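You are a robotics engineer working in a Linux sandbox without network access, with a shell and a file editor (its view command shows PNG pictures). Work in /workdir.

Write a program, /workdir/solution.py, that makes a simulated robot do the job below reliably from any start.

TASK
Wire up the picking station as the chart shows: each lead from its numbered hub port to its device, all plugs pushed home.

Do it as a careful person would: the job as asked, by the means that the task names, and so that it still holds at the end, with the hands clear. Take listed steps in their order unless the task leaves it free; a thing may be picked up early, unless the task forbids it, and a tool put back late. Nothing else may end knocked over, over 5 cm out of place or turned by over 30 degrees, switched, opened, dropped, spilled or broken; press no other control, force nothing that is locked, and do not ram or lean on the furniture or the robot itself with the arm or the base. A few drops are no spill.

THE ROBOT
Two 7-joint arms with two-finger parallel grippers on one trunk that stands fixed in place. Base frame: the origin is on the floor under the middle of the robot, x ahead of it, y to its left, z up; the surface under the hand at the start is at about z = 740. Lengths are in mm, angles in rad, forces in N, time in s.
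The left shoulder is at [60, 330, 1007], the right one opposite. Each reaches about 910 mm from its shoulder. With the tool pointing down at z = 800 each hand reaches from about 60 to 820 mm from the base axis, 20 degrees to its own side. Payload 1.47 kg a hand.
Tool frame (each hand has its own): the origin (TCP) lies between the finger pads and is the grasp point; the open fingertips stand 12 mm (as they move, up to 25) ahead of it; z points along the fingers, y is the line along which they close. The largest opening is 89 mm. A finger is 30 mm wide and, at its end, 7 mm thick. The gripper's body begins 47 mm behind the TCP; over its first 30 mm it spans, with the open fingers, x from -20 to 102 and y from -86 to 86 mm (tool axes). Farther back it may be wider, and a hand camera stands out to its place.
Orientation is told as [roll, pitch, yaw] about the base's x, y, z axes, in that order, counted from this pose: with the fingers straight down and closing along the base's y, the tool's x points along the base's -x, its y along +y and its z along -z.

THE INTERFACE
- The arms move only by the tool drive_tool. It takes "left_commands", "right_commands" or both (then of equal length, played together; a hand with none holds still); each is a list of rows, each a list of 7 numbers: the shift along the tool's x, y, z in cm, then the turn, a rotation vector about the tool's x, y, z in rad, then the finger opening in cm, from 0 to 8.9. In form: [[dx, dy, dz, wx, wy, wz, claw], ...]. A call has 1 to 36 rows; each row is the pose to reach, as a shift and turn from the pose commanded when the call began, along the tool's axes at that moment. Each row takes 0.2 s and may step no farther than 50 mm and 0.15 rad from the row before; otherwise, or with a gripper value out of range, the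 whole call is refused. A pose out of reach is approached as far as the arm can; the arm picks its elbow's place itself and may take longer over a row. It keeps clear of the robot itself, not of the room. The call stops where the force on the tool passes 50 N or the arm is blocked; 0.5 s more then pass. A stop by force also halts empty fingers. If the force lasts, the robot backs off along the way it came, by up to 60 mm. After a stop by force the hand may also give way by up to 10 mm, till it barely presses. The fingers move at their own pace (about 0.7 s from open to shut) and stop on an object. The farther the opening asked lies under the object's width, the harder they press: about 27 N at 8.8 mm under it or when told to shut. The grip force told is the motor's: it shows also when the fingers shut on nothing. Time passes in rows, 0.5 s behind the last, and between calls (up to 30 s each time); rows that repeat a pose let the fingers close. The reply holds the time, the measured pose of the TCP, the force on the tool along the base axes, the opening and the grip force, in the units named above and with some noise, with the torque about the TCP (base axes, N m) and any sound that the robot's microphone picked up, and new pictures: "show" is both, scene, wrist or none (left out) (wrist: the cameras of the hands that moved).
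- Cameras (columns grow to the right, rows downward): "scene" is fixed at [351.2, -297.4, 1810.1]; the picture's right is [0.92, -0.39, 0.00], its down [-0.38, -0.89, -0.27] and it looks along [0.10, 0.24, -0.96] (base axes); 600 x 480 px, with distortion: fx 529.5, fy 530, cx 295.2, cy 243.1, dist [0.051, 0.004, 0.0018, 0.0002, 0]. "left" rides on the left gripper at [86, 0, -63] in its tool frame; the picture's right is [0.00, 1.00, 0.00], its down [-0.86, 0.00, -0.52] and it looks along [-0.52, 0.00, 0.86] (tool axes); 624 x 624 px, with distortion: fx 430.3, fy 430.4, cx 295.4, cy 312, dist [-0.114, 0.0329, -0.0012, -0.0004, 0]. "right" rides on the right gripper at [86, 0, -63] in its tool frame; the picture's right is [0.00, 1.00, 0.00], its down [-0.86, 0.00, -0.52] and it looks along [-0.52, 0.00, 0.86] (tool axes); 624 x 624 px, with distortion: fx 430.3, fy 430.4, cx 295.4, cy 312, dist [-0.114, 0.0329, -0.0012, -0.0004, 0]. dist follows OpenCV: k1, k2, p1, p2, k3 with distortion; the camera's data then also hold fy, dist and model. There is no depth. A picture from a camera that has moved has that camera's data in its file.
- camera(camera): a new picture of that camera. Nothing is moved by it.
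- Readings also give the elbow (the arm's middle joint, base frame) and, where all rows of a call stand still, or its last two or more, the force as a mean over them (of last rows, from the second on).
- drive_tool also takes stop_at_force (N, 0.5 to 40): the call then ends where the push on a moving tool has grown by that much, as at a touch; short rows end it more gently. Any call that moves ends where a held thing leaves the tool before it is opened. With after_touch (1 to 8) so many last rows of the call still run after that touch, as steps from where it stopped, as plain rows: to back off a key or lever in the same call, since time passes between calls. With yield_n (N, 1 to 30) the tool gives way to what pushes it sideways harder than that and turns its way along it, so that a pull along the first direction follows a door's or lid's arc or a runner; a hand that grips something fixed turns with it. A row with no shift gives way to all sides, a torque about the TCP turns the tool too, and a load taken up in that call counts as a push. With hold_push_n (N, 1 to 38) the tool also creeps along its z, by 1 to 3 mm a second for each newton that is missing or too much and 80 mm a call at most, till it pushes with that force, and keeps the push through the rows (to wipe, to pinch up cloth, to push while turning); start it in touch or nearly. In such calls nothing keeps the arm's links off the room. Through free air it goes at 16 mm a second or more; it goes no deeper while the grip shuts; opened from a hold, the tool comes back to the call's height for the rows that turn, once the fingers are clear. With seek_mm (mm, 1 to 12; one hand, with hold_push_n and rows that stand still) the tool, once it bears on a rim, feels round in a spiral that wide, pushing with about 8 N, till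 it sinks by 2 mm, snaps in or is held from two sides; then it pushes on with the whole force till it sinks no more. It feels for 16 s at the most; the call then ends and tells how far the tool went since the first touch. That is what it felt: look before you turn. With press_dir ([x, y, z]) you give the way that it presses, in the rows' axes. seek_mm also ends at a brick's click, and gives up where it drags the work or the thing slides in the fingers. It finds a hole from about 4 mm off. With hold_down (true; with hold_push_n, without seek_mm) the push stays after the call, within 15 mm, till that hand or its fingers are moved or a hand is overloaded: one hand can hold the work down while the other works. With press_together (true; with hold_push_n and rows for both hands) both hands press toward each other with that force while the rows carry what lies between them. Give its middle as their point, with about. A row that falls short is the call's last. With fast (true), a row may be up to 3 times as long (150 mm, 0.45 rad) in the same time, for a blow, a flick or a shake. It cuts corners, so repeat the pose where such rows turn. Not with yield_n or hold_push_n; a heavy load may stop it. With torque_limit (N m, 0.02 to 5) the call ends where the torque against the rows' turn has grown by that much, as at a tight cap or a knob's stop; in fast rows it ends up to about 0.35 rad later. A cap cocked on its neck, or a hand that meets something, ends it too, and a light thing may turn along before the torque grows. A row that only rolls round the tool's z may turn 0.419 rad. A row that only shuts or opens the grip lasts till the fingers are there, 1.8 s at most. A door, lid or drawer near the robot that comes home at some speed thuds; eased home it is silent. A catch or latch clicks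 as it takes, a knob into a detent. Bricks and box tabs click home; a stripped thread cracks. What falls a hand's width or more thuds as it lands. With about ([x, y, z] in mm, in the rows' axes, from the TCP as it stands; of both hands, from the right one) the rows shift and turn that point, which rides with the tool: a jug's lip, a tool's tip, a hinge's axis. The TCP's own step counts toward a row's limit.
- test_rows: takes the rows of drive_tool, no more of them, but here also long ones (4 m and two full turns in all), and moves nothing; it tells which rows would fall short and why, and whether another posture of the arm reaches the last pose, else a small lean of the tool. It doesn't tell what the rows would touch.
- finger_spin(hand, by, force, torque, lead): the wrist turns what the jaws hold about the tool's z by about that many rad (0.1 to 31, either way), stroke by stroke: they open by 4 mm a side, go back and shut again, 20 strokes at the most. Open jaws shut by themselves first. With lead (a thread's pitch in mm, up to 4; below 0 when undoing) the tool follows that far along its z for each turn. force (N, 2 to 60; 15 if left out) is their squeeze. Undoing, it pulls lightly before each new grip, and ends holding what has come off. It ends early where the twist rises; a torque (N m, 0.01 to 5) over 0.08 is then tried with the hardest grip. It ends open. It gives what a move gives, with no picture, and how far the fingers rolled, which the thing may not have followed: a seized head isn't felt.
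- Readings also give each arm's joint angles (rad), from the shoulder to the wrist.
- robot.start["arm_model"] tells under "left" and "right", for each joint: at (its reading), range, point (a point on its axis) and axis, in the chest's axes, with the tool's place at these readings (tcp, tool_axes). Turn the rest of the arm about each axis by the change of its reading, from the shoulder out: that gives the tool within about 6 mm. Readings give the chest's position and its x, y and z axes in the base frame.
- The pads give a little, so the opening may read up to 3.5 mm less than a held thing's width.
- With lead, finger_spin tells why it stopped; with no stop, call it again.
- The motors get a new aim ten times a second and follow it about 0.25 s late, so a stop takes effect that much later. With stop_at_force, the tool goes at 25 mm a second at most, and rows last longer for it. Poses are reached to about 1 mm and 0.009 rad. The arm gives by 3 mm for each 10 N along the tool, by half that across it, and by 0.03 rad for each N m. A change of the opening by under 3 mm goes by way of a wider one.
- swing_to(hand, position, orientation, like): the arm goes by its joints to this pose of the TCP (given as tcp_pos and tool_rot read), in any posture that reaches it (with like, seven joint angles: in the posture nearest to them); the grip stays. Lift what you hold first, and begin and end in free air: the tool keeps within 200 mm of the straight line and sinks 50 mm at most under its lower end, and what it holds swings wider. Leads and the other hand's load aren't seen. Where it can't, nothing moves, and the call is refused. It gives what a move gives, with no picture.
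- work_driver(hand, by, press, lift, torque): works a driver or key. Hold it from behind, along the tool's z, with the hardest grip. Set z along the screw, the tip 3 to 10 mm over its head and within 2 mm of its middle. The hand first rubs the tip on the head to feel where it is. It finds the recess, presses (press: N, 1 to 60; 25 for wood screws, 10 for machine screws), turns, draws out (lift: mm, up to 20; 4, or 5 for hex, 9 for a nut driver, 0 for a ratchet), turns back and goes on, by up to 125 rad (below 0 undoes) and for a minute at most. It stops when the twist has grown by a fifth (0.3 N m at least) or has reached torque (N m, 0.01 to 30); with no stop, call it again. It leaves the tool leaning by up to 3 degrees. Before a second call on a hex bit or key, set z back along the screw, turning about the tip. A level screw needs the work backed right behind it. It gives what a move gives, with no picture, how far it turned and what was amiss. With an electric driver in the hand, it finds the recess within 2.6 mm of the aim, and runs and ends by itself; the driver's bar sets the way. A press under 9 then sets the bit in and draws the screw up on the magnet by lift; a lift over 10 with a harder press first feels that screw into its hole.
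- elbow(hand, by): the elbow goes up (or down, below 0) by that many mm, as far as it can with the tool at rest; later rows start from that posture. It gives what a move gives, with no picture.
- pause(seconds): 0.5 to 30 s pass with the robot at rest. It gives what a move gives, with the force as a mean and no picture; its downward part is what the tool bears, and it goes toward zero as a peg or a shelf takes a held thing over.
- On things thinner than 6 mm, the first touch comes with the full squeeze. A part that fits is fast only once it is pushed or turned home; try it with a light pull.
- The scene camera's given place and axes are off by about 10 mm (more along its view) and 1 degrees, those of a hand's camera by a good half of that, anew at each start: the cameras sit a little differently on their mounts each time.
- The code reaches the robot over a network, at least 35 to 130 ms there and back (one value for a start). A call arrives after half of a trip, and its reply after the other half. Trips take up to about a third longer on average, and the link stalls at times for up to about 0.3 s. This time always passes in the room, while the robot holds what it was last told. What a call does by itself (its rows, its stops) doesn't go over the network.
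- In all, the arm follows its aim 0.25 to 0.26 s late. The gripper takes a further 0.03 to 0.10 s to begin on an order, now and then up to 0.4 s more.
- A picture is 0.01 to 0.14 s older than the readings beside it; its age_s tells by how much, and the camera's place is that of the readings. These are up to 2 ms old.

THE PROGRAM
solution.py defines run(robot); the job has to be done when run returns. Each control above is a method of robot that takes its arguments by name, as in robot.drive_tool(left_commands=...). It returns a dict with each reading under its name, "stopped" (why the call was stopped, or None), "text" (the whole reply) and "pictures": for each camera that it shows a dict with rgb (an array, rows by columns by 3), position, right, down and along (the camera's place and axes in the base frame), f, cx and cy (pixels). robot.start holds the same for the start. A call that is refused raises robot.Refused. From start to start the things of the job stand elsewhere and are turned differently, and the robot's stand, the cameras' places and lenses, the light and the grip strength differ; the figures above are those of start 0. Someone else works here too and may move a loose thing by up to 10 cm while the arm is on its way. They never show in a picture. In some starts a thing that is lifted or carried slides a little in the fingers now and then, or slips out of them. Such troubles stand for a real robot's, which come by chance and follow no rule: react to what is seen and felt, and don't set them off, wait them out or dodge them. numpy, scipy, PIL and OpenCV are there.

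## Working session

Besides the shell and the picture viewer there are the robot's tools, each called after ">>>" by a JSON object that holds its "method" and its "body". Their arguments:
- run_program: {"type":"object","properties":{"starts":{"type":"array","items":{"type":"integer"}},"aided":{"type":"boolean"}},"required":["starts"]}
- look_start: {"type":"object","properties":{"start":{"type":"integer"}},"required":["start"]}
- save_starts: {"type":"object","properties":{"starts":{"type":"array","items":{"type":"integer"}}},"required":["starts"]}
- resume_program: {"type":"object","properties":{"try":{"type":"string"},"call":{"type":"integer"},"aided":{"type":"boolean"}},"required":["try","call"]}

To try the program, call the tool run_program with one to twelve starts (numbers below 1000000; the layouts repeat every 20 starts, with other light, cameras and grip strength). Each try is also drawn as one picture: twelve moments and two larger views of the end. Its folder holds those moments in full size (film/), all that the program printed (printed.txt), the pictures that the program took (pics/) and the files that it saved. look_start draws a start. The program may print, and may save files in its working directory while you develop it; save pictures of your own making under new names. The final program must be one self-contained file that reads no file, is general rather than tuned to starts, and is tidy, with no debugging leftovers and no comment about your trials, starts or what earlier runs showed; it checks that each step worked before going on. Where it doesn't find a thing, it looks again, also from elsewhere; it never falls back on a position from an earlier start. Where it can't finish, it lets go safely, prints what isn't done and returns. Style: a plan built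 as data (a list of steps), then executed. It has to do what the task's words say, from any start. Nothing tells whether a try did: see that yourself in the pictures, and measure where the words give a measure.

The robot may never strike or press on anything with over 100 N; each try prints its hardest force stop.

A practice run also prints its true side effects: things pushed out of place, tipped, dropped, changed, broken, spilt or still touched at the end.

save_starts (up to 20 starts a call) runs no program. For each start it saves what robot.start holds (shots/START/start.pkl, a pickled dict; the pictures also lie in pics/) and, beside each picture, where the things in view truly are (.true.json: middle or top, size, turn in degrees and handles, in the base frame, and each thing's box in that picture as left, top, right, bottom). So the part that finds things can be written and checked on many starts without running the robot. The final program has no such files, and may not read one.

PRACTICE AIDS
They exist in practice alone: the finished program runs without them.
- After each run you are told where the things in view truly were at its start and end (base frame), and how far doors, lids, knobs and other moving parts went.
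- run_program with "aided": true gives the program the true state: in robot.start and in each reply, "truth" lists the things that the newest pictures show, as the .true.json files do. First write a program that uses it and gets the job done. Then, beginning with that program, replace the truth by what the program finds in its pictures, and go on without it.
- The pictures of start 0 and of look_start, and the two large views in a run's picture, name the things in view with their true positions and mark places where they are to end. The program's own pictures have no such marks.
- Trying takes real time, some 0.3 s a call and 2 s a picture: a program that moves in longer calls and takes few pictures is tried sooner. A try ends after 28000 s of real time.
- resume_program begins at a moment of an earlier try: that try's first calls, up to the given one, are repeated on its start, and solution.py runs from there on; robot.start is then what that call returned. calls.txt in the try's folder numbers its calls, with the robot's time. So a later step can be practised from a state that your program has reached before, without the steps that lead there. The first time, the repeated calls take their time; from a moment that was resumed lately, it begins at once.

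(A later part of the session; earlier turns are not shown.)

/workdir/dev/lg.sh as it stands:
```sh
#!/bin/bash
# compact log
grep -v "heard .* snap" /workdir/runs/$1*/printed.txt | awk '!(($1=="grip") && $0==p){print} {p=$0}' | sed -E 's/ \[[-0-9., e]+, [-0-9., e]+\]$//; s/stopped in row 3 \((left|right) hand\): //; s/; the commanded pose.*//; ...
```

>>> {"method": "run_program", "body": {"starts": [100,102,103,107,108,110]}}

```text
start 100: the program ran to its end; ended at 659 s after 240 calls; force stops 0; side effects: none; picture: runs/020_start100/film.png
truly, at the start (base frame, mm): blue lead middle [385.0, 320.0, 742.0]; blue plug middle [417.0, 203.0, 746.0], turned -154.0 degrees; blue plug middle [457.0, 223.0, 746.0], turned -154.0 degrees; red lead middle [603.0, 245.0, 742.0]; red plug middle [570.0, 129.0, 746.0], turned 175.0 degrees; red plug middle [614.0, 125.0, 746.0], turned 175.0 degrees; green lead middle [483.0, 78.0, 742.0]; green plug middle [397.0, -10.0, 746.0], turned 146.0 degrees; green plug middle [434.0, -34.0, 746.0], turned 146.0 degrees; orange lead middle [530.0, -128.0, 742.0]; orange plug middle [508.0, -29.0, 746.0], turned 7.0 degrees; orange plug middle [552.0, -23.0, 746.0], turned 7.0 degrees; white lead middle [416.0, -407.0, 742.0]; white plug middle [377.0, -290.0, 746.0], turned 8.0 degrees; white plug middle [421.0, -284.0, 746.0], turned 8.0 degrees; yellow lead middle [584.0, -311.0, 742.0]
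truly, at the end (base frame, mm): blue lead middle [552.0, 176.0, 767.0]; blue plug middle [630.0, 19.0, 785.0], turned -90.0 degrees; blue plug middle [630.0, 335.0, 785.0], turned -90.0 degrees; red lead middle [523.0, 162.0, 758.0]; red plug middle [631.0, 65.0, 785.0], turned -90.0 degrees; red plug middle [631.0, 245.0, 785.0], turned -90.0 degrees; green lead middle [522.0, 68.0, 762.0]; green plug middle [632.0, -27.0, 785.0], turned -90.0 degrees; green plug middle [632.0, 155.0, 785.0], turned -90.0 degrees; orange lead middle [528.0, -182.0, 760.0]; orange plug middle [631.0, -119.0, 785.0], turned -90.0 degrees; orange plug middle [631.0, -255.0, 785.0], turned -90.0 degrees; white lead middle [537.0, -209.0, 766.0]; white plug middle [633.0, -73.0, 784.0], turned -90.0 degrees; white plug middle [633.0, -345.0, 785.0], turned -90.0 degrees; yellow lead middle [538.0, -300.0, 762.0]
ft sides (-6.5, 0) 27.0 [525.41 137.28 770.47   0.     0.     1.85] 1.57 3.52 True
  gripped [0.09 0.32 0.23 0.   0.   0.  ] 16.7 [-0.26 -0.17 -0.13]
   heard 181 snap
  pushed [ 0.01  0.27  0.1  -0.   -0.   -0.  ] [-0.1  0.2 -0.8] snap True
== make_room ('blue',) call 183 t 497.7
  room #184 gr[-247.4, 40.9, 6.5]r0.00p0.00h-123m0.17 gr[-210.4, 18.6, 6.5]r0.00p0.00h-120m0.17
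== wire ('blue', ('HUB 2', 'BIN CAMERA')) call 184 t 499.5
  overview #185 bl[-226.8, 246.1, 6.5]r0.00p0.00h-100m0.17
  close #188 bl[-227.3, 246.0, 6.5]r0.00p0.00h-98m0.12
  followed 188 {} 8.1
  grip HUB 2 left sides (-6.5, 0) 27.0 [417.71 202.19 767.67   0.     0.     1.44] 1.01 2.93 True
  gripped [ 0.19 -0.29  0.13 -0.   -0.   -0.  ] 16.6 [-0.09  0.11 -0.24]
   heard 199 snap
  pushed [ 0.72  0.05 -0.2  -0.   -0.01 -0.  ] [-1.1  0.  -0.5] snap True
== make_room ('green',) call 201 t 542.5
  room #202 
== wire ('green', ('HUB 3', 'ARM LINK')) call 202 t 544.5
  overview #203 gr[-210.2, 18.7, 6.5]r0.00p0.00h-119m0.16 gr[-247.1, 41.3, 6.5]r0.00p0.00h-123m0.17
  close #207 gr[-210.0, 17.2, 6.5]r0.00p0.00h-118m0.11 gr[-246.9, 39.9, 6.5]r0.00p0.00h-121m0.14
  followed 207 {'red': [168, 303], 'blue': [204, 240]} 23.1
  grip ARM LINK left sides (-6.5, 0) 22 [437.43 -27.34 767.67   0.     0.     1.08] 2.14 3.88 True
  gripped [ 0.17  0.94 -0.27  0.    0.    0.  ] 17.0 [ 0.17  0.24 -0.14]
   heard 216 snap
  pushed [ 2.1   0.16  0.2  -0.01 -0.01 -0.  ] [ 0.  -0.3  0.5] snap True
  overview #220 gr[-216.4, 74.2, 6.5]r0.00p0.00h-100m0.17
  close #224 gr[-217.7, 74.9, 6.5]r0.00p0.00h-97m0.13
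  followed 224 {'red': [249, 321]} 16.7
  grip HUB 3 left sides (-6.5, 0) 27.0 [427.39  31.11 767.67   0.     0.     1.44] 1.33 3.32 True
  gripped [ 0.21 -0.21  0.13  0.    0.    0.  ] 17.0 [-0.08  0.08  0.06]
   heard 231 snap
  pushed [ 0.07 -0.1   0.1  -0.01 -0.01  0.  ] [-0.4  0.6  0.6] snap True
== inspect () call 233 t 639.2
  inspect BIN CAMERA 0.5 234
  inspect GRIPPER DRIVE 0.5 234
  inspect ARM LINK 0.5 234
  inspect HUB 1 0.5 235
  inspect HUB 2 0.2 235
  inspect HUB 3 0.2 235
  swing left [ 379.6   507.9  1081.      0.      0.      3.14] [ 0.56 -0.61 -0.78  2.07 -0.41  1.53 -0.11]
  inspect HUB 6 -1.0 238
  inspect HUB 5 -1.2 238
  inspect HUB 4 -1.0 238
  inspect SIGNAL LAMP -1.2 239
  inspect FORCE SENSOR -0.8 239
  inspect WRIST CAMERA -0.8 239
== inspect () call 239 t 656.1
== inspect () call 239 t 656.1
== inspect () call 239 t 656.1
== park () call 239 t 656.1
== end () call 240 t 658.7

start 102: the program ran to its end; ended at 757 s after 293 calls; force stops 0; side effects: none; picture: runs/020_start102/film.png
truly, at the start (base frame, mm): blue lead middle [384.0, 213.0, 742.0]; blue plug middle [333.0, 104.0, 746.0], turned 166.0 degrees; blue plug middle [375.0, 93.0, 746.0], turned 166.0 degrees; red lead middle [525.0, 328.0, 742.0]; red plug middle [522.0, 208.0, 746.0], turned -171.0 degrees; red plug middle [565.0, 215.0, 746.0], turned -171.0 degrees; green lead middle [321.0, -30.0, 742.0]; green plug middle [348.0, -149.0, 746.0], turned -157.0 degrees; green plug middle [389.0, -132.0, 746.0], turned -157.0 degrees; orange lead middle [510.0, -66.0, 742.0]; orange plug middle [516.0, 54.0, 746.0], turned -13.0 degrees; orange plug middle [559.0, 44.0, 746.0], turned -13.0 degrees; white lead middle [387.0, -421.0, 742.0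]; white plug middle [347.0, -305.0, 746.0], turned 9.0 degrees; white plug middle [390.0, -298.0, 746.0], turned 9.0 degrees; yellow lead middle [547.0, -447.0, 742.0]
truly, at the end (base frame, mm): blue lead middle [500.0, 177.0, 772.0]; blue plug middle [580.0, 19.0, 785.0], turned -90.0 degrees; blue plug middle [580.0, 335.0, 785.0], turned -90.0 degrees; red lead middle [472.0, 156.0, 761.0]; red plug middle [581.0, 65.0, 785.0], turned -90.0 degrees; red plug middle [581.0, 245.0, 785.0], turned -90.0 degrees; green lead middle [471.0, 66.0, 763.0]; green plug middle [582.0, -27.0, 784.0], turned -90.0 degrees; green plug middle [582.0, 155.0, 785.0], turned -90.0 degrees; orange lead middle [467.0, -188.0, 761.0]; orange plug middle [580.0, -119.0, 785.0], turned -90.0 degrees; orange plug middle [580.0, -255.0, 784.0], turned -90.0 degrees; white lead middle [486.0, -209.0, 769.0]; white plug middle [583.0, -73.0, 785.0], turned -90.0 degrees; yellow lead middle [488.0, -299.0, 762.0]; yellow plug middle [581.0, -165.0, 785.0], turned -90.0 degrees
   0.03  0.3   0.   -0.    0.  ] [-2.9  0.   0.6] snap True
== make_room ('blue',) call 222 t 558.8
  room #223 gr[-205.6, -79.9, 6.5]r0.00p0.00h-71m0.24 gr[-245.2, -97.3, 6.5]r0.00p0.00h-71m0.25
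== wire ('blue', ('HUB 2', 'BIN CAMERA')) call 223 t 560.6
  overview #224 bl[-259.7, 157.3, 6.5]r0.00p0.00h-104m0.19
  close #227 bl[-260.3, 156.7, 6.5]r0.00p0.00h-101m0.13
  followed 228 {} 9.6
  grip HUB 2 left sides (-6.5, 0) 27.0 [335.47 113.59 767.59   0.     0.     1.37] 0.91 2.68 True
  gripped [ 0.23  0.21 -0.59 -0.   -0.    0.  ] 17.2 [0.02 0.06 0.15]
   heard 240 snap
  pushed [-0.47 -0.3   0.    0.   -0.01 -0.  ] [-0.6 -0.1  0.8] snap True
== make_room ('green',) call 242 t 610.4
  room #243 
== wire ('green', ('HUB 3', 'ARM LINK')) call 243 t 612.0
  swing left [ 375.9   507.9  1077.8     0.      0.      3.14] [ 0.78 -0.78 -0.87  2.07 -0.56  1.62  0.04]
  overview #247 gr[-206.3, -79.8, 6.5]r0.00p0.00h-69m0.18 gr[-245.9, -98.6, 6.5]r0.00p0.00h-70m0.19
  close #250 gr[-207.0, -81.2, 6.5]r0.00p0.00h-67m0.12 gr[-247.4, -98.2, 6.5]r0.00p0.00h-67m0.12
  followed 250 {} 13.6
  grip ARM LINK left sides (-6.5, 0) 27.0 [ 384.79 -124.67  767.59    0.      0.      1.97] 1.61 3.19 True
  swing right [ 379.   -510.6  1077.1    -0.01    0.     -3.14] [ 0.43 -0.55 -0.72  2.08 -0.34  1.49 -0.18]
  gripped [-0.29  0.07  1.11  0.    0.01 -0.  ] 17.3 [ 0.06 -0.26  0.08]
   heard 264 snap
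  pushed [-0.31 -0.13 -0.2  -0.    0.   -0.  ] [-3.3 -0.2  0.4] snap True
  overview #268 gr[-224.8, -55.9, 6.5]r0.00p0.00h-104m0.19
  close #271 gr[-226.5, -58.0, 6.5]r0.00p0.00h-101m0.14
  followed 273 {} 12.0
  grip HUB 3 right sides (-6.5, 0) 27.0 [ 369.04 -101.15  767.59    0.      0.      1.38] 1.03 2.79 True
  gripped [ 0.26  0.35 -0.09  0.    0.    0.01] 17.2 [ 0.06 -0.04 -0.31]
   heard 283 snap
  pushed [ 0.79  0.2  -0.3   0.   -0.01  0.  ] [-1.3  0.5 -1.2] snap True
== inspect () call 285 t 732.4
  swing right [ 376.4  -509.5  1077.8     0.      0.01   -3.14] [-2.12  1.01  2.24  2.04 -0.75  1.79  0.23]
  inspect BIN CAMERA -0.8 288
  inspect GRIPPER DRIVE -0.8 288
  inspect ARM LINK -0.8 288
  inspect HUB 1 -1.0 289
  inspect HUB 2 -1.0 289
  inspect HUB 3 -0.5 289
  inspect HUB 6 -0.2 291
  inspect HUB 5 0.2 291
  inspect HUB 4 0.0 291
  inspect SIGNAL LAMP -0.8 292
  inspect FORCE SENSOR -0.5 292
  inspect WRIST CAMERA -0.2 292
== inspect () call 292 t 754.6
== inspect () call 292 t 754.6
== inspect () call 292 t 754.6
== park () call 292 t 754.6
== end () call 293 t 756.8

start 103: the program ran to its end; ended at 672 s after 266 calls; force stops 0; side effects: none; picture: runs/020_start103/film.png
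truly, at the start (base frame, mm): blue lead middle [436.0, 347.0, 744.0]; blue plug middle [364.0, 250.0, 747.0], turned 152.0 degrees; blue plug middle [405.0, 230.0, 746.0], turned 156.0 degrees; red lead middle [489.0, 405.0, 742.0]; red plug middle [499.0, 282.0, 746.0], turned -164.0 degrees; red plug middle [541.0, 299.0, 746.0], turned -163.0 degrees; green lead middle [360.0, 182.0, 742.0]; green plug middle [331.0, 63.0, 746.0], turned 177.0 degrees; green plug middle [375.0, 61.0, 746.0], turned 177.0 degrees; orange lead middle [504.0, 26.0, 742.0]; orange plug middle [534.0, 142.0, 746.0], turned -25.0 degrees; orange plug middle [574.0, 124.0, 746.0], turned -25.0 degrees; white lead middle [393.0, -187.0, 742.0]; white plug middle [346.0, -73.0, 746.0], turned 12.0 degrees; white plug middle [389.0, -63.0, 746.0], turned 12.0 degrees; yellow lead middle [430.0, -295.0, 743.0]
truly, at the end (base frame, mm): blue lead middle [499.0, 277.0, 772.0]; blue plug middle [580.0, 119.0, 785.0], turned -91.0 degrees; blue plug middle [580.0, 435.0, 785.0], turned -89.0 degrees; red lead middle [472.0, 255.0, 762.0]; red plug middle [581.0, 165.0, 785.0], turned -90.0 degrees; red plug middle [581.0, 345.0, 785.0], turned -90.0 degrees; green lead middle [471.0, 166.0, 763.0]; green plug middle [582.0, 73.0, 784.0], turned -90.0 degrees; green plug middle [582.0, 255.0, 785.0], turned -90.0 degrees; orange lead middle [467.0, -87.0, 762.0]; orange plug middle [580.0, -19.0, 785.0], turned -90.0 degrees; orange plug middle [581.0, -155.0, 785.0], turned -90.0 degrees; white lead middle [486.0, -108.0, 769.0]; white plug middle [583.0, 27.0, 785.0], turned -90.0 degrees; white plug middle [583.0, -245.0, 785.0], turned -90.0 degrees; yellow lead middle [488.0, -200.0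, 763.0]
 -0.11  0.  ]
   heard 208 snap
  pushed [ 0.04  0.28 -0.1  -0.   -0.   -0.  ] [-0.8  0.  -1.1] snap True
== make_room ('blue',) call 210 t 513.8
  room #211 gr[-264.0, 14.6, 6.5]r0.00p0.00h-95m0.20 gr[-220.1, 12.9, 6.5]r0.00p0.00h-95m0.21
== wire ('blue', ('HUB 2', 'BIN CAMERA')) call 211 t 515.6
  overview #212 bl[-231.5, 200.3, 6.5]r0.00p0.00h-105m0.15
  close #215 bl[-230.7, 200.0, 6.5]r0.00p0.00h-103m0.13
  followed 216 {} 9.4
  grip HUB 2 left sides (-6.5, 0) 22 [360.21 257.25 769.98  -0.2    0.     1.34] 3.52 5.14 True
  gripped [-0.51 -0.05  0.82 -0.   -0.    0.  ] 17.8 [-1.57  0.64  4.68]
  pushed [-7.9  -1.75 -2.16 -0.   -0.01 -0.01] [-2.8  0.3  1. ] None True
   heard 226 snap
  sought [ 2.4   0.05 -0.06 -0.01 -0.06  0.  ] [-8.36  0.5   0.99] snap stopped in row 3 (left hand): it sank and bears again, or is held from two sides; the commanded pose is now the measured one
== make_room ('green',) call 228 t 568.9
  room #229 
== wire ('green', ('HUB 3', 'ARM LINK')) call 229 t 570.7
  overview #230 gr[-264.1, 14.7, 6.5]r0.00p0.00h-98m0.20 gr[-219.8, 12.9, 6.5]r0.00p0.00h-94m0.20
  close #233 gr[-219.9, 12.4, 6.5]r0.00p0.00h-92m0.13 gr[-263.9, 14.2, 6.5]r0.00p0.00h-94m0.14
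  followed 233 {} 15.3
  grip ARM LINK left sides (-6.5, 0) 27.0 [374.63  68.79 767.65   0.     0.     1.53] 1.11 2.61 True
  gripped [ 0.37 -0.19 -0.15  0.    0.   -0.01] 17.4 [-0.23  0.09  0.01]
   heard 242 snap
  pushed [ 0.82  0.19 -0.2   0.   -0.01  0.  ] [-2.6  0.7  0. ] snap True
  overview #245 gr[-263.2, 15.4, 6.5]r0.00p0.00h-103m0.21
  close #248 gr[-262.4, 14.6, 6.5]r0.00p0.00h-99m0.14
  followed 248 {} 9.2
  grip HUB 3 left sides (-6.5, 0) 27.0 [332.89  70.71 767.65   0.     0.     1.41] 1.0 2.68 True
  gripped [ 0.81  0.29 -0.15  0.   -0.   -0.  ] 17.3 [ 0.2  -0.18 -0.16]
   heard 257 snap
  pushed [ 0.63  0.31 -0.4   0.   -0.01  0.  ] [-3.   1.8  0.6] snap True
== inspect () call 259 t 654.2
  inspect BIN CAMERA 0.0 260
  inspect GRIPPER DRIVE 0.2 260
  inspect ARM LINK 0.2 260
  inspect HUB 1 0.5 261
  inspect HUB 2 0.8 261
  inspect HUB 3 0.5 261
  swing left [ 378.4   513.9  1080.5     0.      0.      3.15] [ 0.87 -0.84 -0.9   2.04 -0.62  1.68  0.09]
  inspect HUB 6 -0.8 264
  inspect HUB 5 -1.0 264
  inspect HUB 4 -0.8 264
  inspect SIGNAL LAMP -0.8 265
  inspect FORCE SENSOR -0.5 265
  inspect WRIST CAMERA -0.5 265
== inspect () call 265 t 669.7
== inspect () call 265 t 669.7
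== inspect () call 265 t 669.7
== park () call 265 t 669.7
== end () call 266 t 672.2

start 107: the program ran to its end; ended at 704 s after 283 calls; force stops 0; side effects: none; picture: runs/020_start107/film.png
truly, at the start (base frame, mm): blue lead middle [295.0, 205.0, 742.0]; blue plug middle [240.0, 97.0, 746.0], turned 164.0 degrees; blue plug middle [283.0, 85.0, 746.0], turned 164.0 degrees; red lead middle [454.0, 235.0, 742.0]; red plug middle [405.0, 127.0, 746.0], turned 162.0 degrees; red plug middle [447.0, 113.0, 746.0], turned 162.0 degrees; green lead middle [223.0, -67.0, 742.0]; green plug middle [235.0, -189.0, 746.0], turned -164.0 degrees; green plug middle [277.0, -177.0, 746.0], turned -165.0 degrees; orange lead middle [327.0, -131.0, 742.0]; orange plug middle [327.0, -11.0, 746.0], turned -10.0 degrees; orange plug middle [370.0, -19.0, 746.0], turned -10.0 degrees; white lead middle [296.0, -383.0, 742.0]; white plug middle [264.0, -264.0, 746.0], turned 4.0 degrees; white plug middle [308.0, -261.0, 746.0], turned 4.0 degrees; yellow lead middle [448.0, -415.0, 742.0]
truly, at the end (base frame, mm): blue lead middle [400.0, 127.0, 772.0]; blue plug middle [480.0, -31.0, 785.0], turned -90.0 degrees; blue plug middle [480.0, 285.0, 785.0], turned -90.0 degrees; red lead middle [372.0, 102.0, 762.0]; red plug middle [481.0, 15.0, 785.0], turned -90.0 degrees; red plug middle [481.0, 195.0, 785.0], turned -90.0 degrees; green lead middle [371.0, 16.0, 764.0]; green plug middle [482.0, -77.0, 785.0], turned -90.0 degrees; green plug middle [482.0, 105.0, 785.0], turned -90.0 degrees; orange lead middle [367.0, -237.0, 762.0]; orange plug middle [481.0, -169.0, 785.0], turned -90.0 degrees; orange plug middle [480.0,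 -305.0, 785.0], turned -91.0 degrees; white lead middle [386.0, -259.0, 769.0]; white plug middle [483.0, -123.0, 785.0], turned -90.0 degrees; white plug middle [483.0, -395.0, 785.0], turned -90.0 degrees; yellow lead middle [388.0, -349.0, 763.0]
17 t 524.2
  room #218 gr[-218.2, -76.9, 6.5]r0.00p0.00h-78m0.20 gr[-260.4, -88.6, 6.5]r0.00p0.00h-78m0.20
== wire ('blue', ('HUB 2', 'BIN CAMERA')) call 218 t 526.0
  overview #219 bl[-253.6, 198.3, 6.5]r0.00p0.00h-101m0.16
  close #222 bl[-255.0, 198.9, 6.5]r0.00p0.00h-99m0.15
  followed 222 {} 9.1
  grip HUB 2 left sides (-6.5, 0) 27.0 [240.95 104.32 767.55   0.     0.     1.41] 0.71 2.31 True
  gripped [ 0.95  0.68 -0.45  0.   -0.    0.  ] 17.1 [ 0.11 -0.04 -0.1 ]
  pushed [-7.77 -1.69 -0.6  -0.   -0.01 -0.01] [-2.3  0.8 -1. ] None True
   heard 234 snap
  sought [ 1.83  0.51  0.7   0.   -0.04 -0.01] [-8.31  0.69  0.93] snap stopped in row 3 (left hand): it sank and bears again, or is held from two sides; the commanded pose is now the measured one
== make_room ('green',) call 236 t 573.9
  room #237 
== wire ('green', ('HUB 3', 'ARM LINK')) call 237 t 575.8
  swing left [ 377.9   511.   1079.6     0.      0.      3.14] [ 0.48 -0.57 -0.74  2.08 -0.37  1.51 -0.15]
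  overview #241 gr[-258.4, -87.5, 6.5]r0.00p0.00h-76m0.15 gr[-216.8, -75.1, 6.5]r0.00p0.00h-77m0.17
  close #244 gr[-217.5, -75.6, 6.5]r0.00p0.00h-75m0.11 gr[-259.3, -88.1, 6.5]r0.00p0.00h-74m0.12
  followed 244 {} 26.1
  grip ARM LINK right sides (-6.5, 0) 27.0 [ 276.27 -170.15  767.55    0.      0.      1.84] 0.64 2.41 True
  gripped [ 0.13 -0.55 -0.45  0.   -0.01  0.  ] 16.9 [-0.12 -0.02  0.13]
   heard 254 snap
  pushed [ 1.32  0.69 -0.3   0.01 -0.02  0.  ] [0.  0.5 0.7] snap True
  swing right [ 379.6  -511.3  1079.8     0.      0.     -3.14] [-2.17  0.93  2.23  2.03 -0.7   1.75  0.17]
  overview #259 gr[-234.2, -48.7, 6.5]r0.00p0.00h-103m0.16
  close #262 gr[-235.0, -48.5, 6.5]r0.00p0.00h-101m0.10
  followed 263 {} 10.5
  grip HUB 3 right sides (-6.5, 0) 27.0 [ 261.74 -142.84  767.55    0.      0.     -1.77] 1.16 2.55 True
  gripped [ 0.46 -0.36  0.95  0.    0.    0.  ] 17.2 [ 0.09 -0.01  0.01]
   heard 273 snap
  pushed [ 0.06  0.64 -0.2  -0.    0.01 -0.  ] [-0.3 -0.2 -0.5] snap True
== inspect () call 275 t 682.1
  inspect BIN CAMERA 0.2 278
  inspect GRIPPER DRIVE 0.2 278
  inspect ARM LINK -0.2 278
  inspect HUB 1 -1.8 280
  inspect HUB 2 -1.8 280
  inspect HUB 3 -2.0 280
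  inspect HUB 6 -1.5 281
  inspect HUB 5 -1.5 281
  inspect HUB 4 -1.8 281
  inspect SIGNAL LAMP -0.5 282
  inspect FORCE SENSOR -0.8 282
  inspect WRIST CAMERA -0.5 282
== inspect () call 282 t 702.3
== inspect () call 282 t 702.3
== inspect () call 282 t 702.3
== park () call 282 t 702.3
== end () call 283 t 704.2

start 108: the program ran to its end; ended at 776 s after 305 calls; force stops 0; side effects: none; picture: runs/020_start108/film.png
truly, at the start (base frame, mm): blue lead middle [345.0, 163.0, 742.0]; blue plug middle [278.0, 62.0, 746.0], turned 157.0 degrees; blue plug middle [318.0, 45.0, 746.0], turned 157.0 degrees; red lead middle [493.0, 261.0, 742.0]; red plug middle [468.0, 143.0, 746.0], turned 178.0 degrees; red plug middle [512.0, 142.0, 746.0], turned 178.0 degrees; green lead middle [284.0, -83.0, 742.0]; green plug middle [331.0, -197.0, 746.0], turned -147.0 degrees; green plug middle [368.0, -173.0, 746.0], turned -147.0 degrees; orange lead middle [427.0, -74.0, 742.0]; orange plug middle [403.0, 44.0, 746.0], turned 1.0 degrees; orange plug middle [447.0, 45.0, 746.0], turned 1.0 degrees; white lead middle [348.0, -409.0, 742.0]; white plug middle [301.0, -295.0, 746.0], turned 12.0 degrees; white plug middle [344.0, -286.0, 746.0], turned 12.0 degrees; yellow lead middle [456.0, -380.0, 742.0]
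truly, at the end (base frame, mm): blue lead middle [450.0, 127.0, 772.0]; blue plug middle [530.0, -31.0, 785.0], turned -90.0 degrees; blue plug middle [530.0, 285.0, 785.0], turned -90.0 degrees; red lead middle [422.0, 105.0, 761.0]; red plug middle [531.0, 15.0, 785.0], turned -90.0 degrees; red plug middle [531.0, 195.0, 785.0], turned -90.0 degrees; green lead middle [421.0, 16.0, 764.0]; green plug middle [532.0, -77.0, 785.0], turned -90.0 degrees; green plug middle [533.0, 105.0, 785.0], turned -90.0 degrees; orange lead middle [418.0, -231.0, 766.0]; orange plug middle [530.0, -169.0, 785.0], turned -90.0 degrees; orange plug middle [530.0, -305.0, 785.0], turned -90.0 degrees; white lead middle [436.0, -261.0, 771.0]; white plug middle [533.0, -123.0, 785.0], turned -90.0 degrees; white plug middle [533.0, -395.0, 785.0], turned -90.0 degrees; yellow lead middle [437.0, -351.0, 763.0]
0p0.00h-58m0.17 gr[-176.9, -72.9, 6.5]r0.00p0.00h-55m0.18
  close #230 gr[-214.3, -95.7, 6.5]r0.00p0.00h-58m0.11 gr[-177.6, -72.2, 6.5]r0.00p0.00h-56m0.12
  followed 230 {} 11.9
  grip ARM LINK right boot (-31, 0) 12 [ 349.41 -147.23  766.04    0.      0.      2.16] 1.81 5.81 False
green lead: the fingers did not get down beside the plug
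  overview #236 gr[-200.6, -83.7, 6.5]r0.00p0.00h-80m0.21 gr[-215.9, -95.8, 6.5]r0.00p0.00h-61m0.23
  close #239 gr[-216.0, -96.6, 6.5]r0.00p0.00h-59m0.15 gr[-200.0, -83.7, 6.5]r0.00p0.00h-75m0.18
  followed 239 {} 12.6
  grip ARM LINK right boot (-31, 0) 12 [ 336.41 -154.6   766.04    0.      0.     -1.32] 2.26 6.26 False
  gripped [ 0.19  0.4   0.66 -0.    0.   -0.  ] 8.4 [0.11 0.01 0.06]
  lay aside at [-179.91  -23.75    6.5 ] 4.966684436992413 0
  overview #252 gr[-165.5, -29.8, 6.5]r0.00p0.00h-56m0.17 gr[-216.2, -97.4, 6.5]r0.00p0.00h-62m0.18
  close #255 gr[-165.4, -29.7, 6.5]r0.00p0.00h-55m0.12
  followed 255 {} 11.9
  grip ARM LINK right sides (-6.5, 0) 27.0 [ 374.95 -125.25  767.54    0.      0.      2.18] 1.0 2.97 True
  gripped [ 0.45  0.25 -0.14  0.    0.    0.  ] 17.3 [ 0.06 -0.08  0.39]
   heard 267 snap
  pushed [ 2.2   0.86 -0.    0.01 -0.01  0.  ] [-14.66  -3.24   5.46] snap False
  give way [-4.1 -1.8  2.9]
  overview #272 gr[-215.8, -97.4, 6.5]r0.00p0.00h-63m0.18
  close #275 gr[-216.4, -97.5, 6.5]r0.00p0.00h-61m0.13
  followed 276 {} 12.4
  grip HUB 3 right sides (-6.5, 0) 27.0 [ 324.61 -192.53  767.54    0.      0.      2.08] 0.76 2.29 True
green lead: the fingers did not get down beside the plug
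  overview #283 gr[-203.8, -71.7, 6.5]r0.00p0.00h-100m0.14
  close #286 gr[-204.0, -72.1, 6.5]r0.00p0.00h-99m0.11
  followed 287 {} 11.5
  grip HUB 3 right sides (-6.5, 0) 27.0 [ 341.18 -166.4   767.54    0.      0.      1.41] 0.83 2.44 True
  gripped [ 0.02  0.7   0.46  0.   -0.    0.  ] 17.3 [0.08 0.22 0.07]
   heard 296 snap
  pushed [ 2.03  0.8  -0.1   0.   -0.01  0.  ] [-15.45  -2.35   6.69] snap True
== inspect () call 298 t 755.5
  inspect BIN CAMERA 0.0 300
  inspect GRIPPER DRIVE 0.2 300
  inspect ARM LINK 0.2 300
  inspect HUB 1 -1.0 302
  inspect HUB 2 -1.0 302
  inspect HUB 3 -1.0 302
  inspect HUB 6 -1.0 303
  inspect HUB 5 -1.0 303
  inspect HUB 4 -1.0 303
  inspect SIGNAL LAMP -0.5 304
  inspect FORCE SENSOR -0.5 304
  inspect WRIST CAMERA -0.2 304
== inspect () call 304 t 773.7
== inspect () call 304 t 773.7
== inspect () call 304 t 773.7
== park () call 304 t 773.7
== end () call 305 t 775.7

start 110: the program ran to its end; ended at 853 s after 341 calls; force stops 0; side effects: none; picture: runs/020_start110/film.png
truly, at the start (base frame, mm): blue lead middle [396.0, 282.0, 742.0]; blue plug middle [341.0, 175.0, 746.0], turned 163.0 degrees; blue plug middle [383.0, 162.0, 746.0], turned 163.0 degrees; red lead middle [515.0, 245.0, 742.0]; red plug middle [540.0, 127.0, 746.0], turned -158.0 degrees; red plug middle [580.0, 144.0, 746.0], turned -158.0 degrees; green lead middle [377.0, 55.0, 742.0]; green plug middle [347.0, -64.0, 746.0], turned 176.0 degrees; green plug middle [391.0, -67.0, 746.0], turned 176.0 degrees; orange lead middle [533.0, -97.0, 742.0]; orange plug middle [499.0, 19.0, 746.0], turned 6.0 degrees; orange plug middle [543.0, 23.0, 746.0], turned 6.0 degrees; white lead middle [376.0, -369.0, 742.0];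 white plug middle [359.0, -247.0, 746.0], turned -2.0 degrees; white plug middle [403.0, -249.0, 746.0], turned -2.0 degrees; yellow lead middle [546.0, -303.0, 742.0]
truly, at the end (base frame, mm): blue lead middle [500.0, 227.0, 771.0]; blue plug middle [580.0, 69.0, 785.0], turned -90.0 degrees; blue plug middle [580.0, 385.0, 785.0], turned -89.0 degrees; red lead middle [499.0, 209.0, 764.0]; red plug middle [579.0, 117.0, 785.0], turned -94.0 degrees; red plug middle [580.0, 295.0, 785.0], turned -90.0 degrees; green lead middle [471.0, 115.0, 764.0]; green plug middle [582.0, 23.0, 785.0], turned -90.0 degrees; green plug middle [582.0, 205.0, 785.0], turned -90.0 degrees; orange lead middle [468.0, -138.0, 761.0]; orange plug middle [580.0, -69.0, 785.0], turned -90.0 degrees; orange plug middle [581.0, -205.0, 785.0], turned -90.0 degrees; white lead middle [486.0, -158.0, 769.0]; white plug middle [583.0, -23.0, 785.0], turned -90.0 degrees; white plug middle [583.0, -295.0, 785.0], turned -90.0 degrees; yellow lead middle [488.0, -248.0, 763.0]
overview #265 re[-55.5, 67.6, 6.5]r0.00p0.00h-55m0.15
  close #268 re[-55.5, 68.3, 6.5]r0.00p0.00h-53m0.13
  followed 268 {} 9.2
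  grip GRIPPER DRIVE left sides (-6.5, 0) 27.0 [528.47  73.91 771.73  -0.2    0.17   2.22] 2.53 4.02 True
  gripped [ 0.03  0.39 -0.73  0.    0.   -0.  ] 18.0 [ 0.44  0.04 -0.19]
   heard 275 snap
  pushed [-0.16  0.95 -0.59 -0.   -0.01  0.  ] [-2.3 -0.4  2.2] snap True
== make_room ('blue',) call 277 t 675.0
  room #278 gr[-204.5, -66.1, 6.5]r0.00p0.00h-97m0.23 gr[-248.5, -62.9, 6.5]r0.00p0.00h-99m0.23
== wire ('blue', ('HUB 2', 'BIN CAMERA')) call 278 t 676.9
  overview #279 bl[-254.4, 177.2, 6.5]r0.00p0.00h-103m0.20
  close #282 bl[-253.4, 177.9, 6.5]r0.00p0.00h-99m0.14
  followed 283 {} 9.8
  grip HUB 2 left sides (-6.5, 0) 27.0 [342.32 184.75 767.73   0.     0.     1.41] 0.81 2.5 True
  gripped [ 0.68  0.35 -1.23  0.   -0.   -0.  ] 16.9 [-0.07  0.48 -0.08]
   heard 294 snap
  pushed [-0.67 -0.19  0.2  -0.01 -0.01  0.  ] [-0.9 -0.9 -0.2] snap True
== make_room ('green',) call 296 t 724.4
  room #297 
== wire ('green', ('HUB 3', 'ARM LINK')) call 297 t 726.0
  overview #300 gr[-204.8, -63.6, 6.5]r0.00p0.00h-95m0.14 gr[-248.8, -60.9, 6.5]r0.00p0.00h-94m0.17
  close #303 gr[-204.2, -64.1, 6.5]r0.00p0.00h-94m0.12 gr[-248.2, -61.4, 6.5]r0.00p0.00h-95m0.12
  followed 303 {} 13.3
  grip ARM LINK left sides (-6.5, 0) 27.0 [390.57 -57.29 767.73   0.     0.     1.5 ] 1.44 2.98 True
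  gripped [-0.27  0.59 -0.33 -0.   -0.    0.  ] 17.2 [-0.03  0.32  0.25]
   heard 316 snap
  pushed [-0.74  0.06  0.4  -0.   -0.01 -0.  ] [-1.1 -0.3 -0.2] snap True
  overview #320 gr[-247.1, -58.5, 6.5]r0.00p0.00h-101m0.16
  close #323 gr[-245.9, -58.4, 6.5]r0.00p0.00h-101m0.11
  followed 325 {} 11.2
  grip HUB 3 left sides (-6.5, 0) 27.0 [349.63 -51.58 767.73   0.     0.     1.38] 1.34 3.11 True
  gripped [-0.33  0.08  0.17  0.   -0.    0.  ] 17.3 [-0.21 -0.06  0.07]
   heard 333 snap
  pushed [-0.74 -0.01 -0.2   0.   -0.01 -0.01] [-2.2  0.1  1.2] snap True
== inspect () call 335 t 836.5
  inspect BIN CAMERA 0.2 336
  inspect GRIPPER DRIVE 0.0 336
  inspect ARM LINK -0.2 336
  inspect HUB 1 0.8 337
  inspect HUB 2 -0.5 337
  inspect HUB 3 -0.8 337
  inspect HUB 6 0.0 339
  inspect HUB 5 0.0 339
  inspect HUB 4 0.0 339
  inspect SIGNAL LAMP -0.8 340
  inspect FORCE SENSOR -0.2 340
  inspect WRIST CAMERA 0.0 340
== inspect () call 340 t 851.0
== inspect () call 340 t 851.0
== inspect () call 340 t 851.0
== park () call 340 t 851.0
== end () call 341 t 853.3
```

```bash
cd /workdir/dev; ./lg.sh 020_start110 170 | grep -v "in hand\|calibration" | sed -n '/FORCE SENSOR.,/,$p' | sed -n '/BIN CAMERA.,/,/HUB 2/p'
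```

```text
== wire ('blue', ('BIN CAMERA',)) call 166 t 415.3
 swing right [ 381.4 -511.1 1083.5 0. -0.01 -3.14] [ 0.43 -0.53 -0.71 2.06 -0.34 1.51 -0.18]
 overview #169 bl[-212.3, 161.4]h-110m0.17 bl[-254.4, 174.3]h-112m0.18
 close #172 bl[-211.8, 161.9]h-107m0.13 bl[-254.1, 174.1]h-108m0.14
 followed 172 {} 14.0
 grip BIN CAMERA left sides (-6.5, 0) 27.0 [384.69 168.68 767.73 0. 0. 1.28] 0.96 2.45 True
 gripped [ 0.31 -0.18 -0.83 -0. 0. -0. ] 17.2 [-0.18 0.11 -0.01]
 pushed [-1.25 -0.13 -0.3 -0.01 -0.01 -0. ] [ 0.2 -0.1 -0.6] snap True
== make_room ('red',) call 183 t 463.5
 room #184 bl[-254.8, 177.2]h-103m0.20 gr[-248.7, -62.8]h-98m0.19 gr[-204.5, -65.6]h-97m0.19
== wire ('red', ('HUB 1', 'GRIPPER DRIVE')) call 184 t 465.5
 overview #185 re[-13.7, 143.6]h-67m0.12 re[-54.6, 127.0]h-70m0.15
 close #188 re[-54.8, 127.6]h-68m0.12 re[-13.9, 144.2]h-67m0.21
 followed 188 {} 11.3
 grip HUB 1 left sides (-6.5, 0) 27.0 [533.05 132.13 769.61 -0.2 0. 1.96] 2.06 3.69 True
 gripped [ 0.15 0.57 -0.01 0.01 0. -0.01] 18.0 [-0.13 0.04 0.16]
 pushed [-0.22 0.42 -0.1 0. -0.01 0. ] [-0.8 0.7 0.3] snap True
 overview #200 re[-21.2, 135.2]h-22m0.17
 close #203 re[-21.0, 134.9]h-23m0.27
 followed 203 {} 8.3
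 grip GRIPPER DRIVE right boot (-31, 0) 12 [545.16 147.24 766.23 0. 0. -0.41] 4.04 8.04 False
 gripped [ 0.94 0.06 -0.33 0.01 0. 0. ] 8.0 [-0.08 -0.15 0.23]
 lay aside at [-90.91 74.81 6.5 ] 5.875669205301305 0
 overview #220 re[-23.5, 124.6]h-163m0.41 re[-101.8, 95.8]h-161m0.49
 overview #221 re[-24.0, 124.2]h17m0.24
 close #224 re[-23.4, 124.3]h18m0.33
 followed 224 {} 9.6
 grip GRIPPER DRIVE left boot (-31, 0) 12 [541.69 114.95 766.23 0. 0. 0.31] 27.93 33.43 False
 gripped [-0.09 -0.05 0.97 -0. 0. -0.01] 7.5 [-0.07 -1.1 -0.13]
 lay aside at [-93.4 144.21 6.5 ] 0.30816128416499516 0
red lead: the left hand did not get to [471.6 134.9 792.2 -0. 0. 0.3]: the force on the tool changed by as much as was asked
 overview #237 
 overview #238 re[-25.7, 122.9]h7m0.27
 overview #239 
 overview #241 
 overview #243 
 overview #244 
 close #248 re[-25.6, 123.2]h8m0.39
 followed 248 {} 7.8
 grip GRIPPER DRIVE right boot (-31, 0) 12 [538.23 119.14 766.23 0. 0. 0.13] 8.76 14.87 False
 gripped [-0.83 -0.54 -0.33 0. 0. -0. ] 7.5 [ 0.58 -0.71 0.17]
 lay aside at [-85.68 153.08 6.5 ] 0.13164727518116584 0
 overview #265 re[-55.5, 67.6]h-55m0.15
 close #268 re[-55.5, 68.3]h-53m0.13
 followed 268 {} 9.2
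 grip GRIPPER DRIVE left sides (-6.5, 0) 27.0 [528.47 73.91 771.73 -0.2 0.17 2.22] 2.53 4.02 True
 gripped [ 0.03 0.39 -0.73 0. 0. -0. ] 18.0 [ 0.44 0.04 -0.19]
 pushed [-0.16 0.95 -0.59 -0. -0.01 0. ] [-2.3 -0.4 2.2] snap True
== make_room ('blue',) call 277 t 675.0
 room #278 gr[-204.5, -66.1]h-97m0.23 gr[-248.5, -62.9]h-99m0.23
== wire ('blue', ('HUB 2', 'BIN CAMERA')) call 278 t 676.9
```

```bash
cd /workdir/dev; python3 tr.py pics 020_start110 900 337 278
```

```text
(no output)
```

View /workdir/v/a.png

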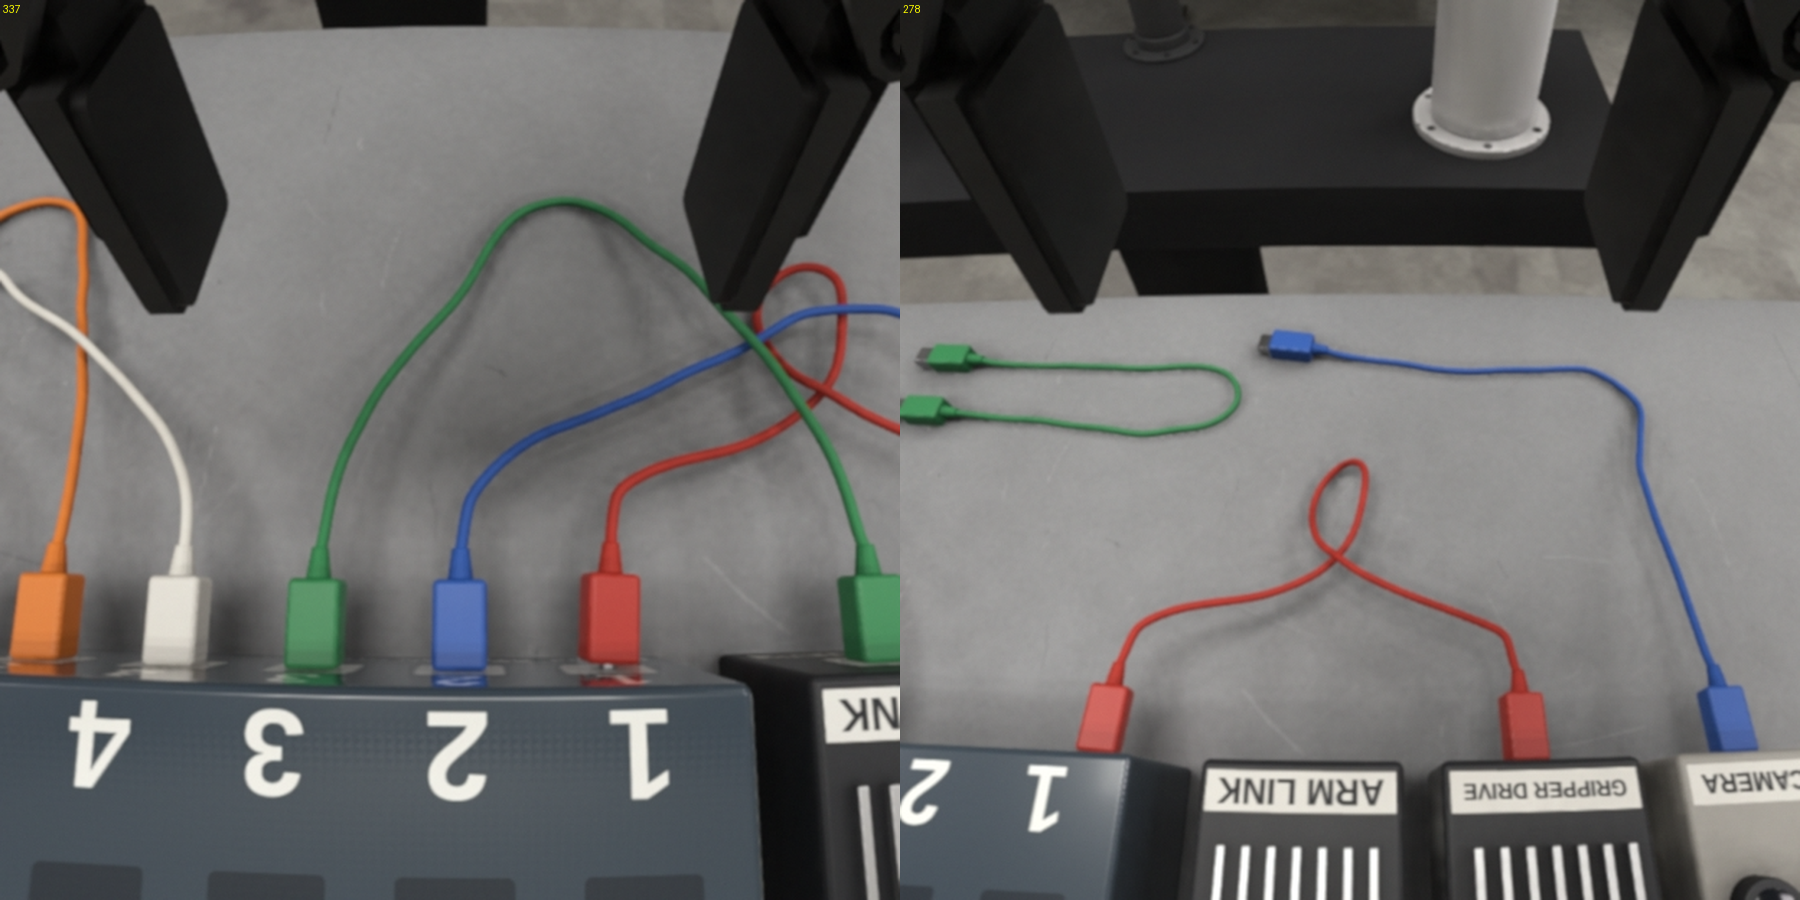

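```bash
cd /workdir/dev; python3 tr.py pics 020_start110 470 185 200 202 221 223 238 247 265; python3 tr.py 020_start110 204 236 | cut -c1-230; grep heard /workdir/runs/020_start110/printed.txt | grep -v snap
```

```text
204 l 11 505.1 [380.8, 512.0, 1079.6] [0.001, 0.005, 3.136] F [0.4, 0.1, -0.5] T [0.0, -0.03, 0.0] w 27.3 el [-15.9, 353.9, 1291.5] {} 
205 r 22 510.2 [544.7, 146.1, 875.0] [-0.002, -0.002, -0.405] F [-0.1, 0.3, -0.2] T [0.01, 0.0, 0.02] w 12.0 el [276.2, -183.6, 1150.3] {} 
206 r 4 511.5 [544.1, 144.9, 786.1] [-0.002, -0.002, -0.407] F [-0.2, -0.1, -0.2] T [0.01, 0.0, 0.0] w 12.0 el [286.2, -177.5, 1127.6] {} 
207 r 2 512.5 [546.2, 148.5, 786.9] [0.0, -0.003, -0.407] F [-0.2, -0.6, 0.9] T [0.03, 0.01, -0.04] w 12.0 el [286.4, -177.0, 1121.0] {} 
208 r 2 513.4 [546.2, 148.4, 786.9] [0.0, -0.002, -0.407] F [-0.3, -0.8, 0.0] T [0.03, 0.03, 0.02] w 12.0 el [286.4, -177.0, 1121.0] {} 
209 r 6 515.1 [545.5, 148.4, 765.8] [0.0, -0.003, -0.407] F [0.4, 0.8, 0.2] T [0.02, 0.05, -0.01] w 12.0 el [288.1, -176.6, 1113.3] {'stop_at_force': 6} 
210 r 2 516.1 [545.5, 148.5, 765.9] [0.0, -0.003, -0.407] F [-0.4, -0.4, 0.6] T [0.02, -0.04, 0.02] w 12.0 el [288.1, -176.6, 1113.3] {} 
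211 r 2 517.0 [546.1, 147.4, 766.0] [0.007, 0.004, -0.408] F [-0.2, -0.3, -0.3] T [0.0, 0.0, -0.03] w 12.0 el [292.2, -178.2, 1115.5] {} 
212 r 2 518.2 [546.1, 147.3, 765.9] [0.007, 0.004, -0.407] F [-0.8, -0.5, 0.0] T [0.0, -0.02, -0.05] w 8.0 el [292.2, -178.2, 1115.5] {} 
213 r 10 523.9 [476.3, 88.4, 791.5] [0.007, 0.004, -0.407] F [0.4, 0.4, -0.5] T [0.02, 0.0, -0.01] w 7.5 el [263.5, -234.2, 1200.0] {'stop_at_force': 6} 
214 r 2 525.2 [475.5, 87.4, 774.1] [0.007, 0.004, -0.407] F [0.1, -0.3, 0.0] T [-0.03, -0.01, 0.02] w 7.5 el [269.0, -236.1, 1196.6] {'stop_at_force': 4} 
215 r 3 526.4 [476.5, 87.7, 767.0] [0.007, 0.0, -0.406] F [0.3, 0.3, 1.9] T [0.01, -0.05, 0.02] w 7.5 el [271.1, -231.6, 1189.3] {'stop_at_force': 3} 
216 r 2 527.5 [476.2, 87.3, 766.4] [0.002, 0.009, -0.407] F [-0.2, -0.1, 0.1] T [0.02, 0.01, 0.02] w 11.9 el [268.3, -230.3, 1189.0] {} 
217 r 3 528.9 [476.7, 85.7, 784.2] [0.002, 0.007, -0.409] F [-0.6, 0.1, -0.7] T [-0.01, 0.01, 0.01] w 11.9 el [266.7, -235.4, 1197.7] {'stop_at_force': 6} 
218 r 2 532.3 [474.9, 85.6, 853.8] [0.002, 0.007, -0.407] F [0.4, -0.8, -0.1] T [0.03, -0.01, -0.01] w 11.9 el [244.3, -246.3, 1225.5] {'stop_at_force': 4} 
219 r 22 537.3 [380.0, -510.2, 1081.1] [-0.004, 0.002, 3.136] F [0.8, -0.1, 0.4] T [0.0, 0.01, 0.01] w 11.9 el [15.2, -291.9, 1300.6] {} 
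220 l 12 541.0 [523.9, 136.8, 999.3] [-0.002, -0.002, 3.138] F [-0.2, -0.3, 0.8] T [-0.01, -0.02, 0.01] w 88.0 el [133.1, 301.8, 1293.2] {'show': 'wrist'} 
221 l 3 543.0 [524.1, 199.4, 1001.0] [-0.003, -0.004, -3.138] F [-0.7, -1.1, -0.4] T [0.0, 0.05, -0.03] w 88.0 el [120.0, 312.3, 1298.6] {'show': 'wrist'} 
222 l 6 545.3 [522.0, 75.2, 855.5] [0.002, -0.002, -2.845] F [0.5, 0.3, -0.2] T [-0.01, -0.03, 0.01] w 26.8 el [188.4, 268.3, 1269.5] {'show': 'wrist'} 
223 l 2 546.3 [518.1, 108.7, 856.0] [0.002, 0.0, -2.847] F [-0.4, 0.2, -1.1] T [-0.01, -0.02, -0.01] w 26.8 el [173.4, 279.7, 1276.0] {'show': 'wrist'} 
224 l 3 547.5 [523.4, 179.4, 855.5] [0.002, 0.0, -2.845] F [-0.2, -0.4, -0.1] T [0.03, 0.01, -0.01] w 26.8 el [165.6, 299.8, 1283.4] {'show': 'wrist'} 
225 l 22 553.6 [537.8, 121.4, 871.6] [-0.004, -0.002, 0.681] F [-0.1, -0.2, 0.1] T [0.02, -0.01, 0.0] w 11.6 el [191.4, 303.4, 1272.3] {} 
226 l 3 554.7 [542.0, 114.0, 875.0] [0.005, 0.003, 0.309] F [-0.9, 0.7, 0.2] T [0.02, 0.0, 0.01] w 11.6 el [197.5, 301.5, 1271.9] {} 
227 l 4 556.1 [540.6, 114.1, 785.1] [0.005, 0.003, 0.311] F [-0.2, 0.0, -0.8] T [-0.01, 0.01, 0.0] w 11.6 el [236.3, 293.8, 1245.9] {} 
228 l 2 557.0 [541.9, 114.4, 786.1] [0.005, 0.002, 0.311] F [-0.5, -0.4, -1.1] T [-0.02, -0.01, -0.02] w 11.6 el [236.3, 293.8, 1245.9] {} 
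229 l 5 558.5 [541.6, 115.3, 767.1] [-0.003, 0.002, 0.311] F [0.7, 0.3, 0.3] T [0.0, 0.01, -0.02] w 11.6 el [244.8, 295.0, 1238.0] {'stop_at_force': 6} 
230 l 2 559.7 [541.6, 114.9, 767.2] [-0.004, 0.002, 0.3] F [0.5, -2.0, -0.3] T [0.01, 0.02, -0.02] w 7.5 el [243.9, 294.6, 1240.1] {} 
231 l 8 562.1 [538.3, 115.4, 791.7] [-0.003, 0.002, 0.302] F [-0.1, -0.9, -0.6] T [0.0, -0.03, 0.01] w 7.5 el [231.9, 297.2, 1250.4] {'stop_at_force': 6} stopped in row 3 (left hand): the force on the tool changed 
232 l 5 563.7 [538.7, 116.0, 771.5] [-0.003, 0.002, 0.302] F [-0.4, -1.1, 1.2] T [0.03, -0.02, -0.01] w 7.5 el [240.6, 300.2, 1241.7] {'stop_at_force': 3} 
233 l 2 565.0 [538.3, 116.5, 771.3] [-0.003, 0.002, 0.302] F [0.3, 0.6, 0.4] T [0.05, -0.03, -0.01] w 27.3 el [240.6, 300.2, 1241.7] {} 
234 l 3 568.9 [536.8, 117.8, 854.1] [-0.005, 0.002, 0.302] F [0.5, -0.2, -0.5] T [0.01, -0.03, -0.01] w 27.3 el [198.6, 303.9, 1266.6] {'stop_at_force': 4} 
235 l 21 573.6 [387.5, 490.8, 1073.4] [0.002, 0.005, 3.011] F [1.0, 0.4, -0.7] T [-0.03, 0.01, -0.02] w 27.3 el [5.4, 296.7, 1297.4] {} 
236 l 2 574.6 [380.3, 509.7, 1078.8] [-0.003, -0.005, -3.138] F [0.7, -0.8, 0.3] T [0.03, 0.03, 0.02] w 27.3 el [10.0, 297.8, 1299.0] {} 
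```

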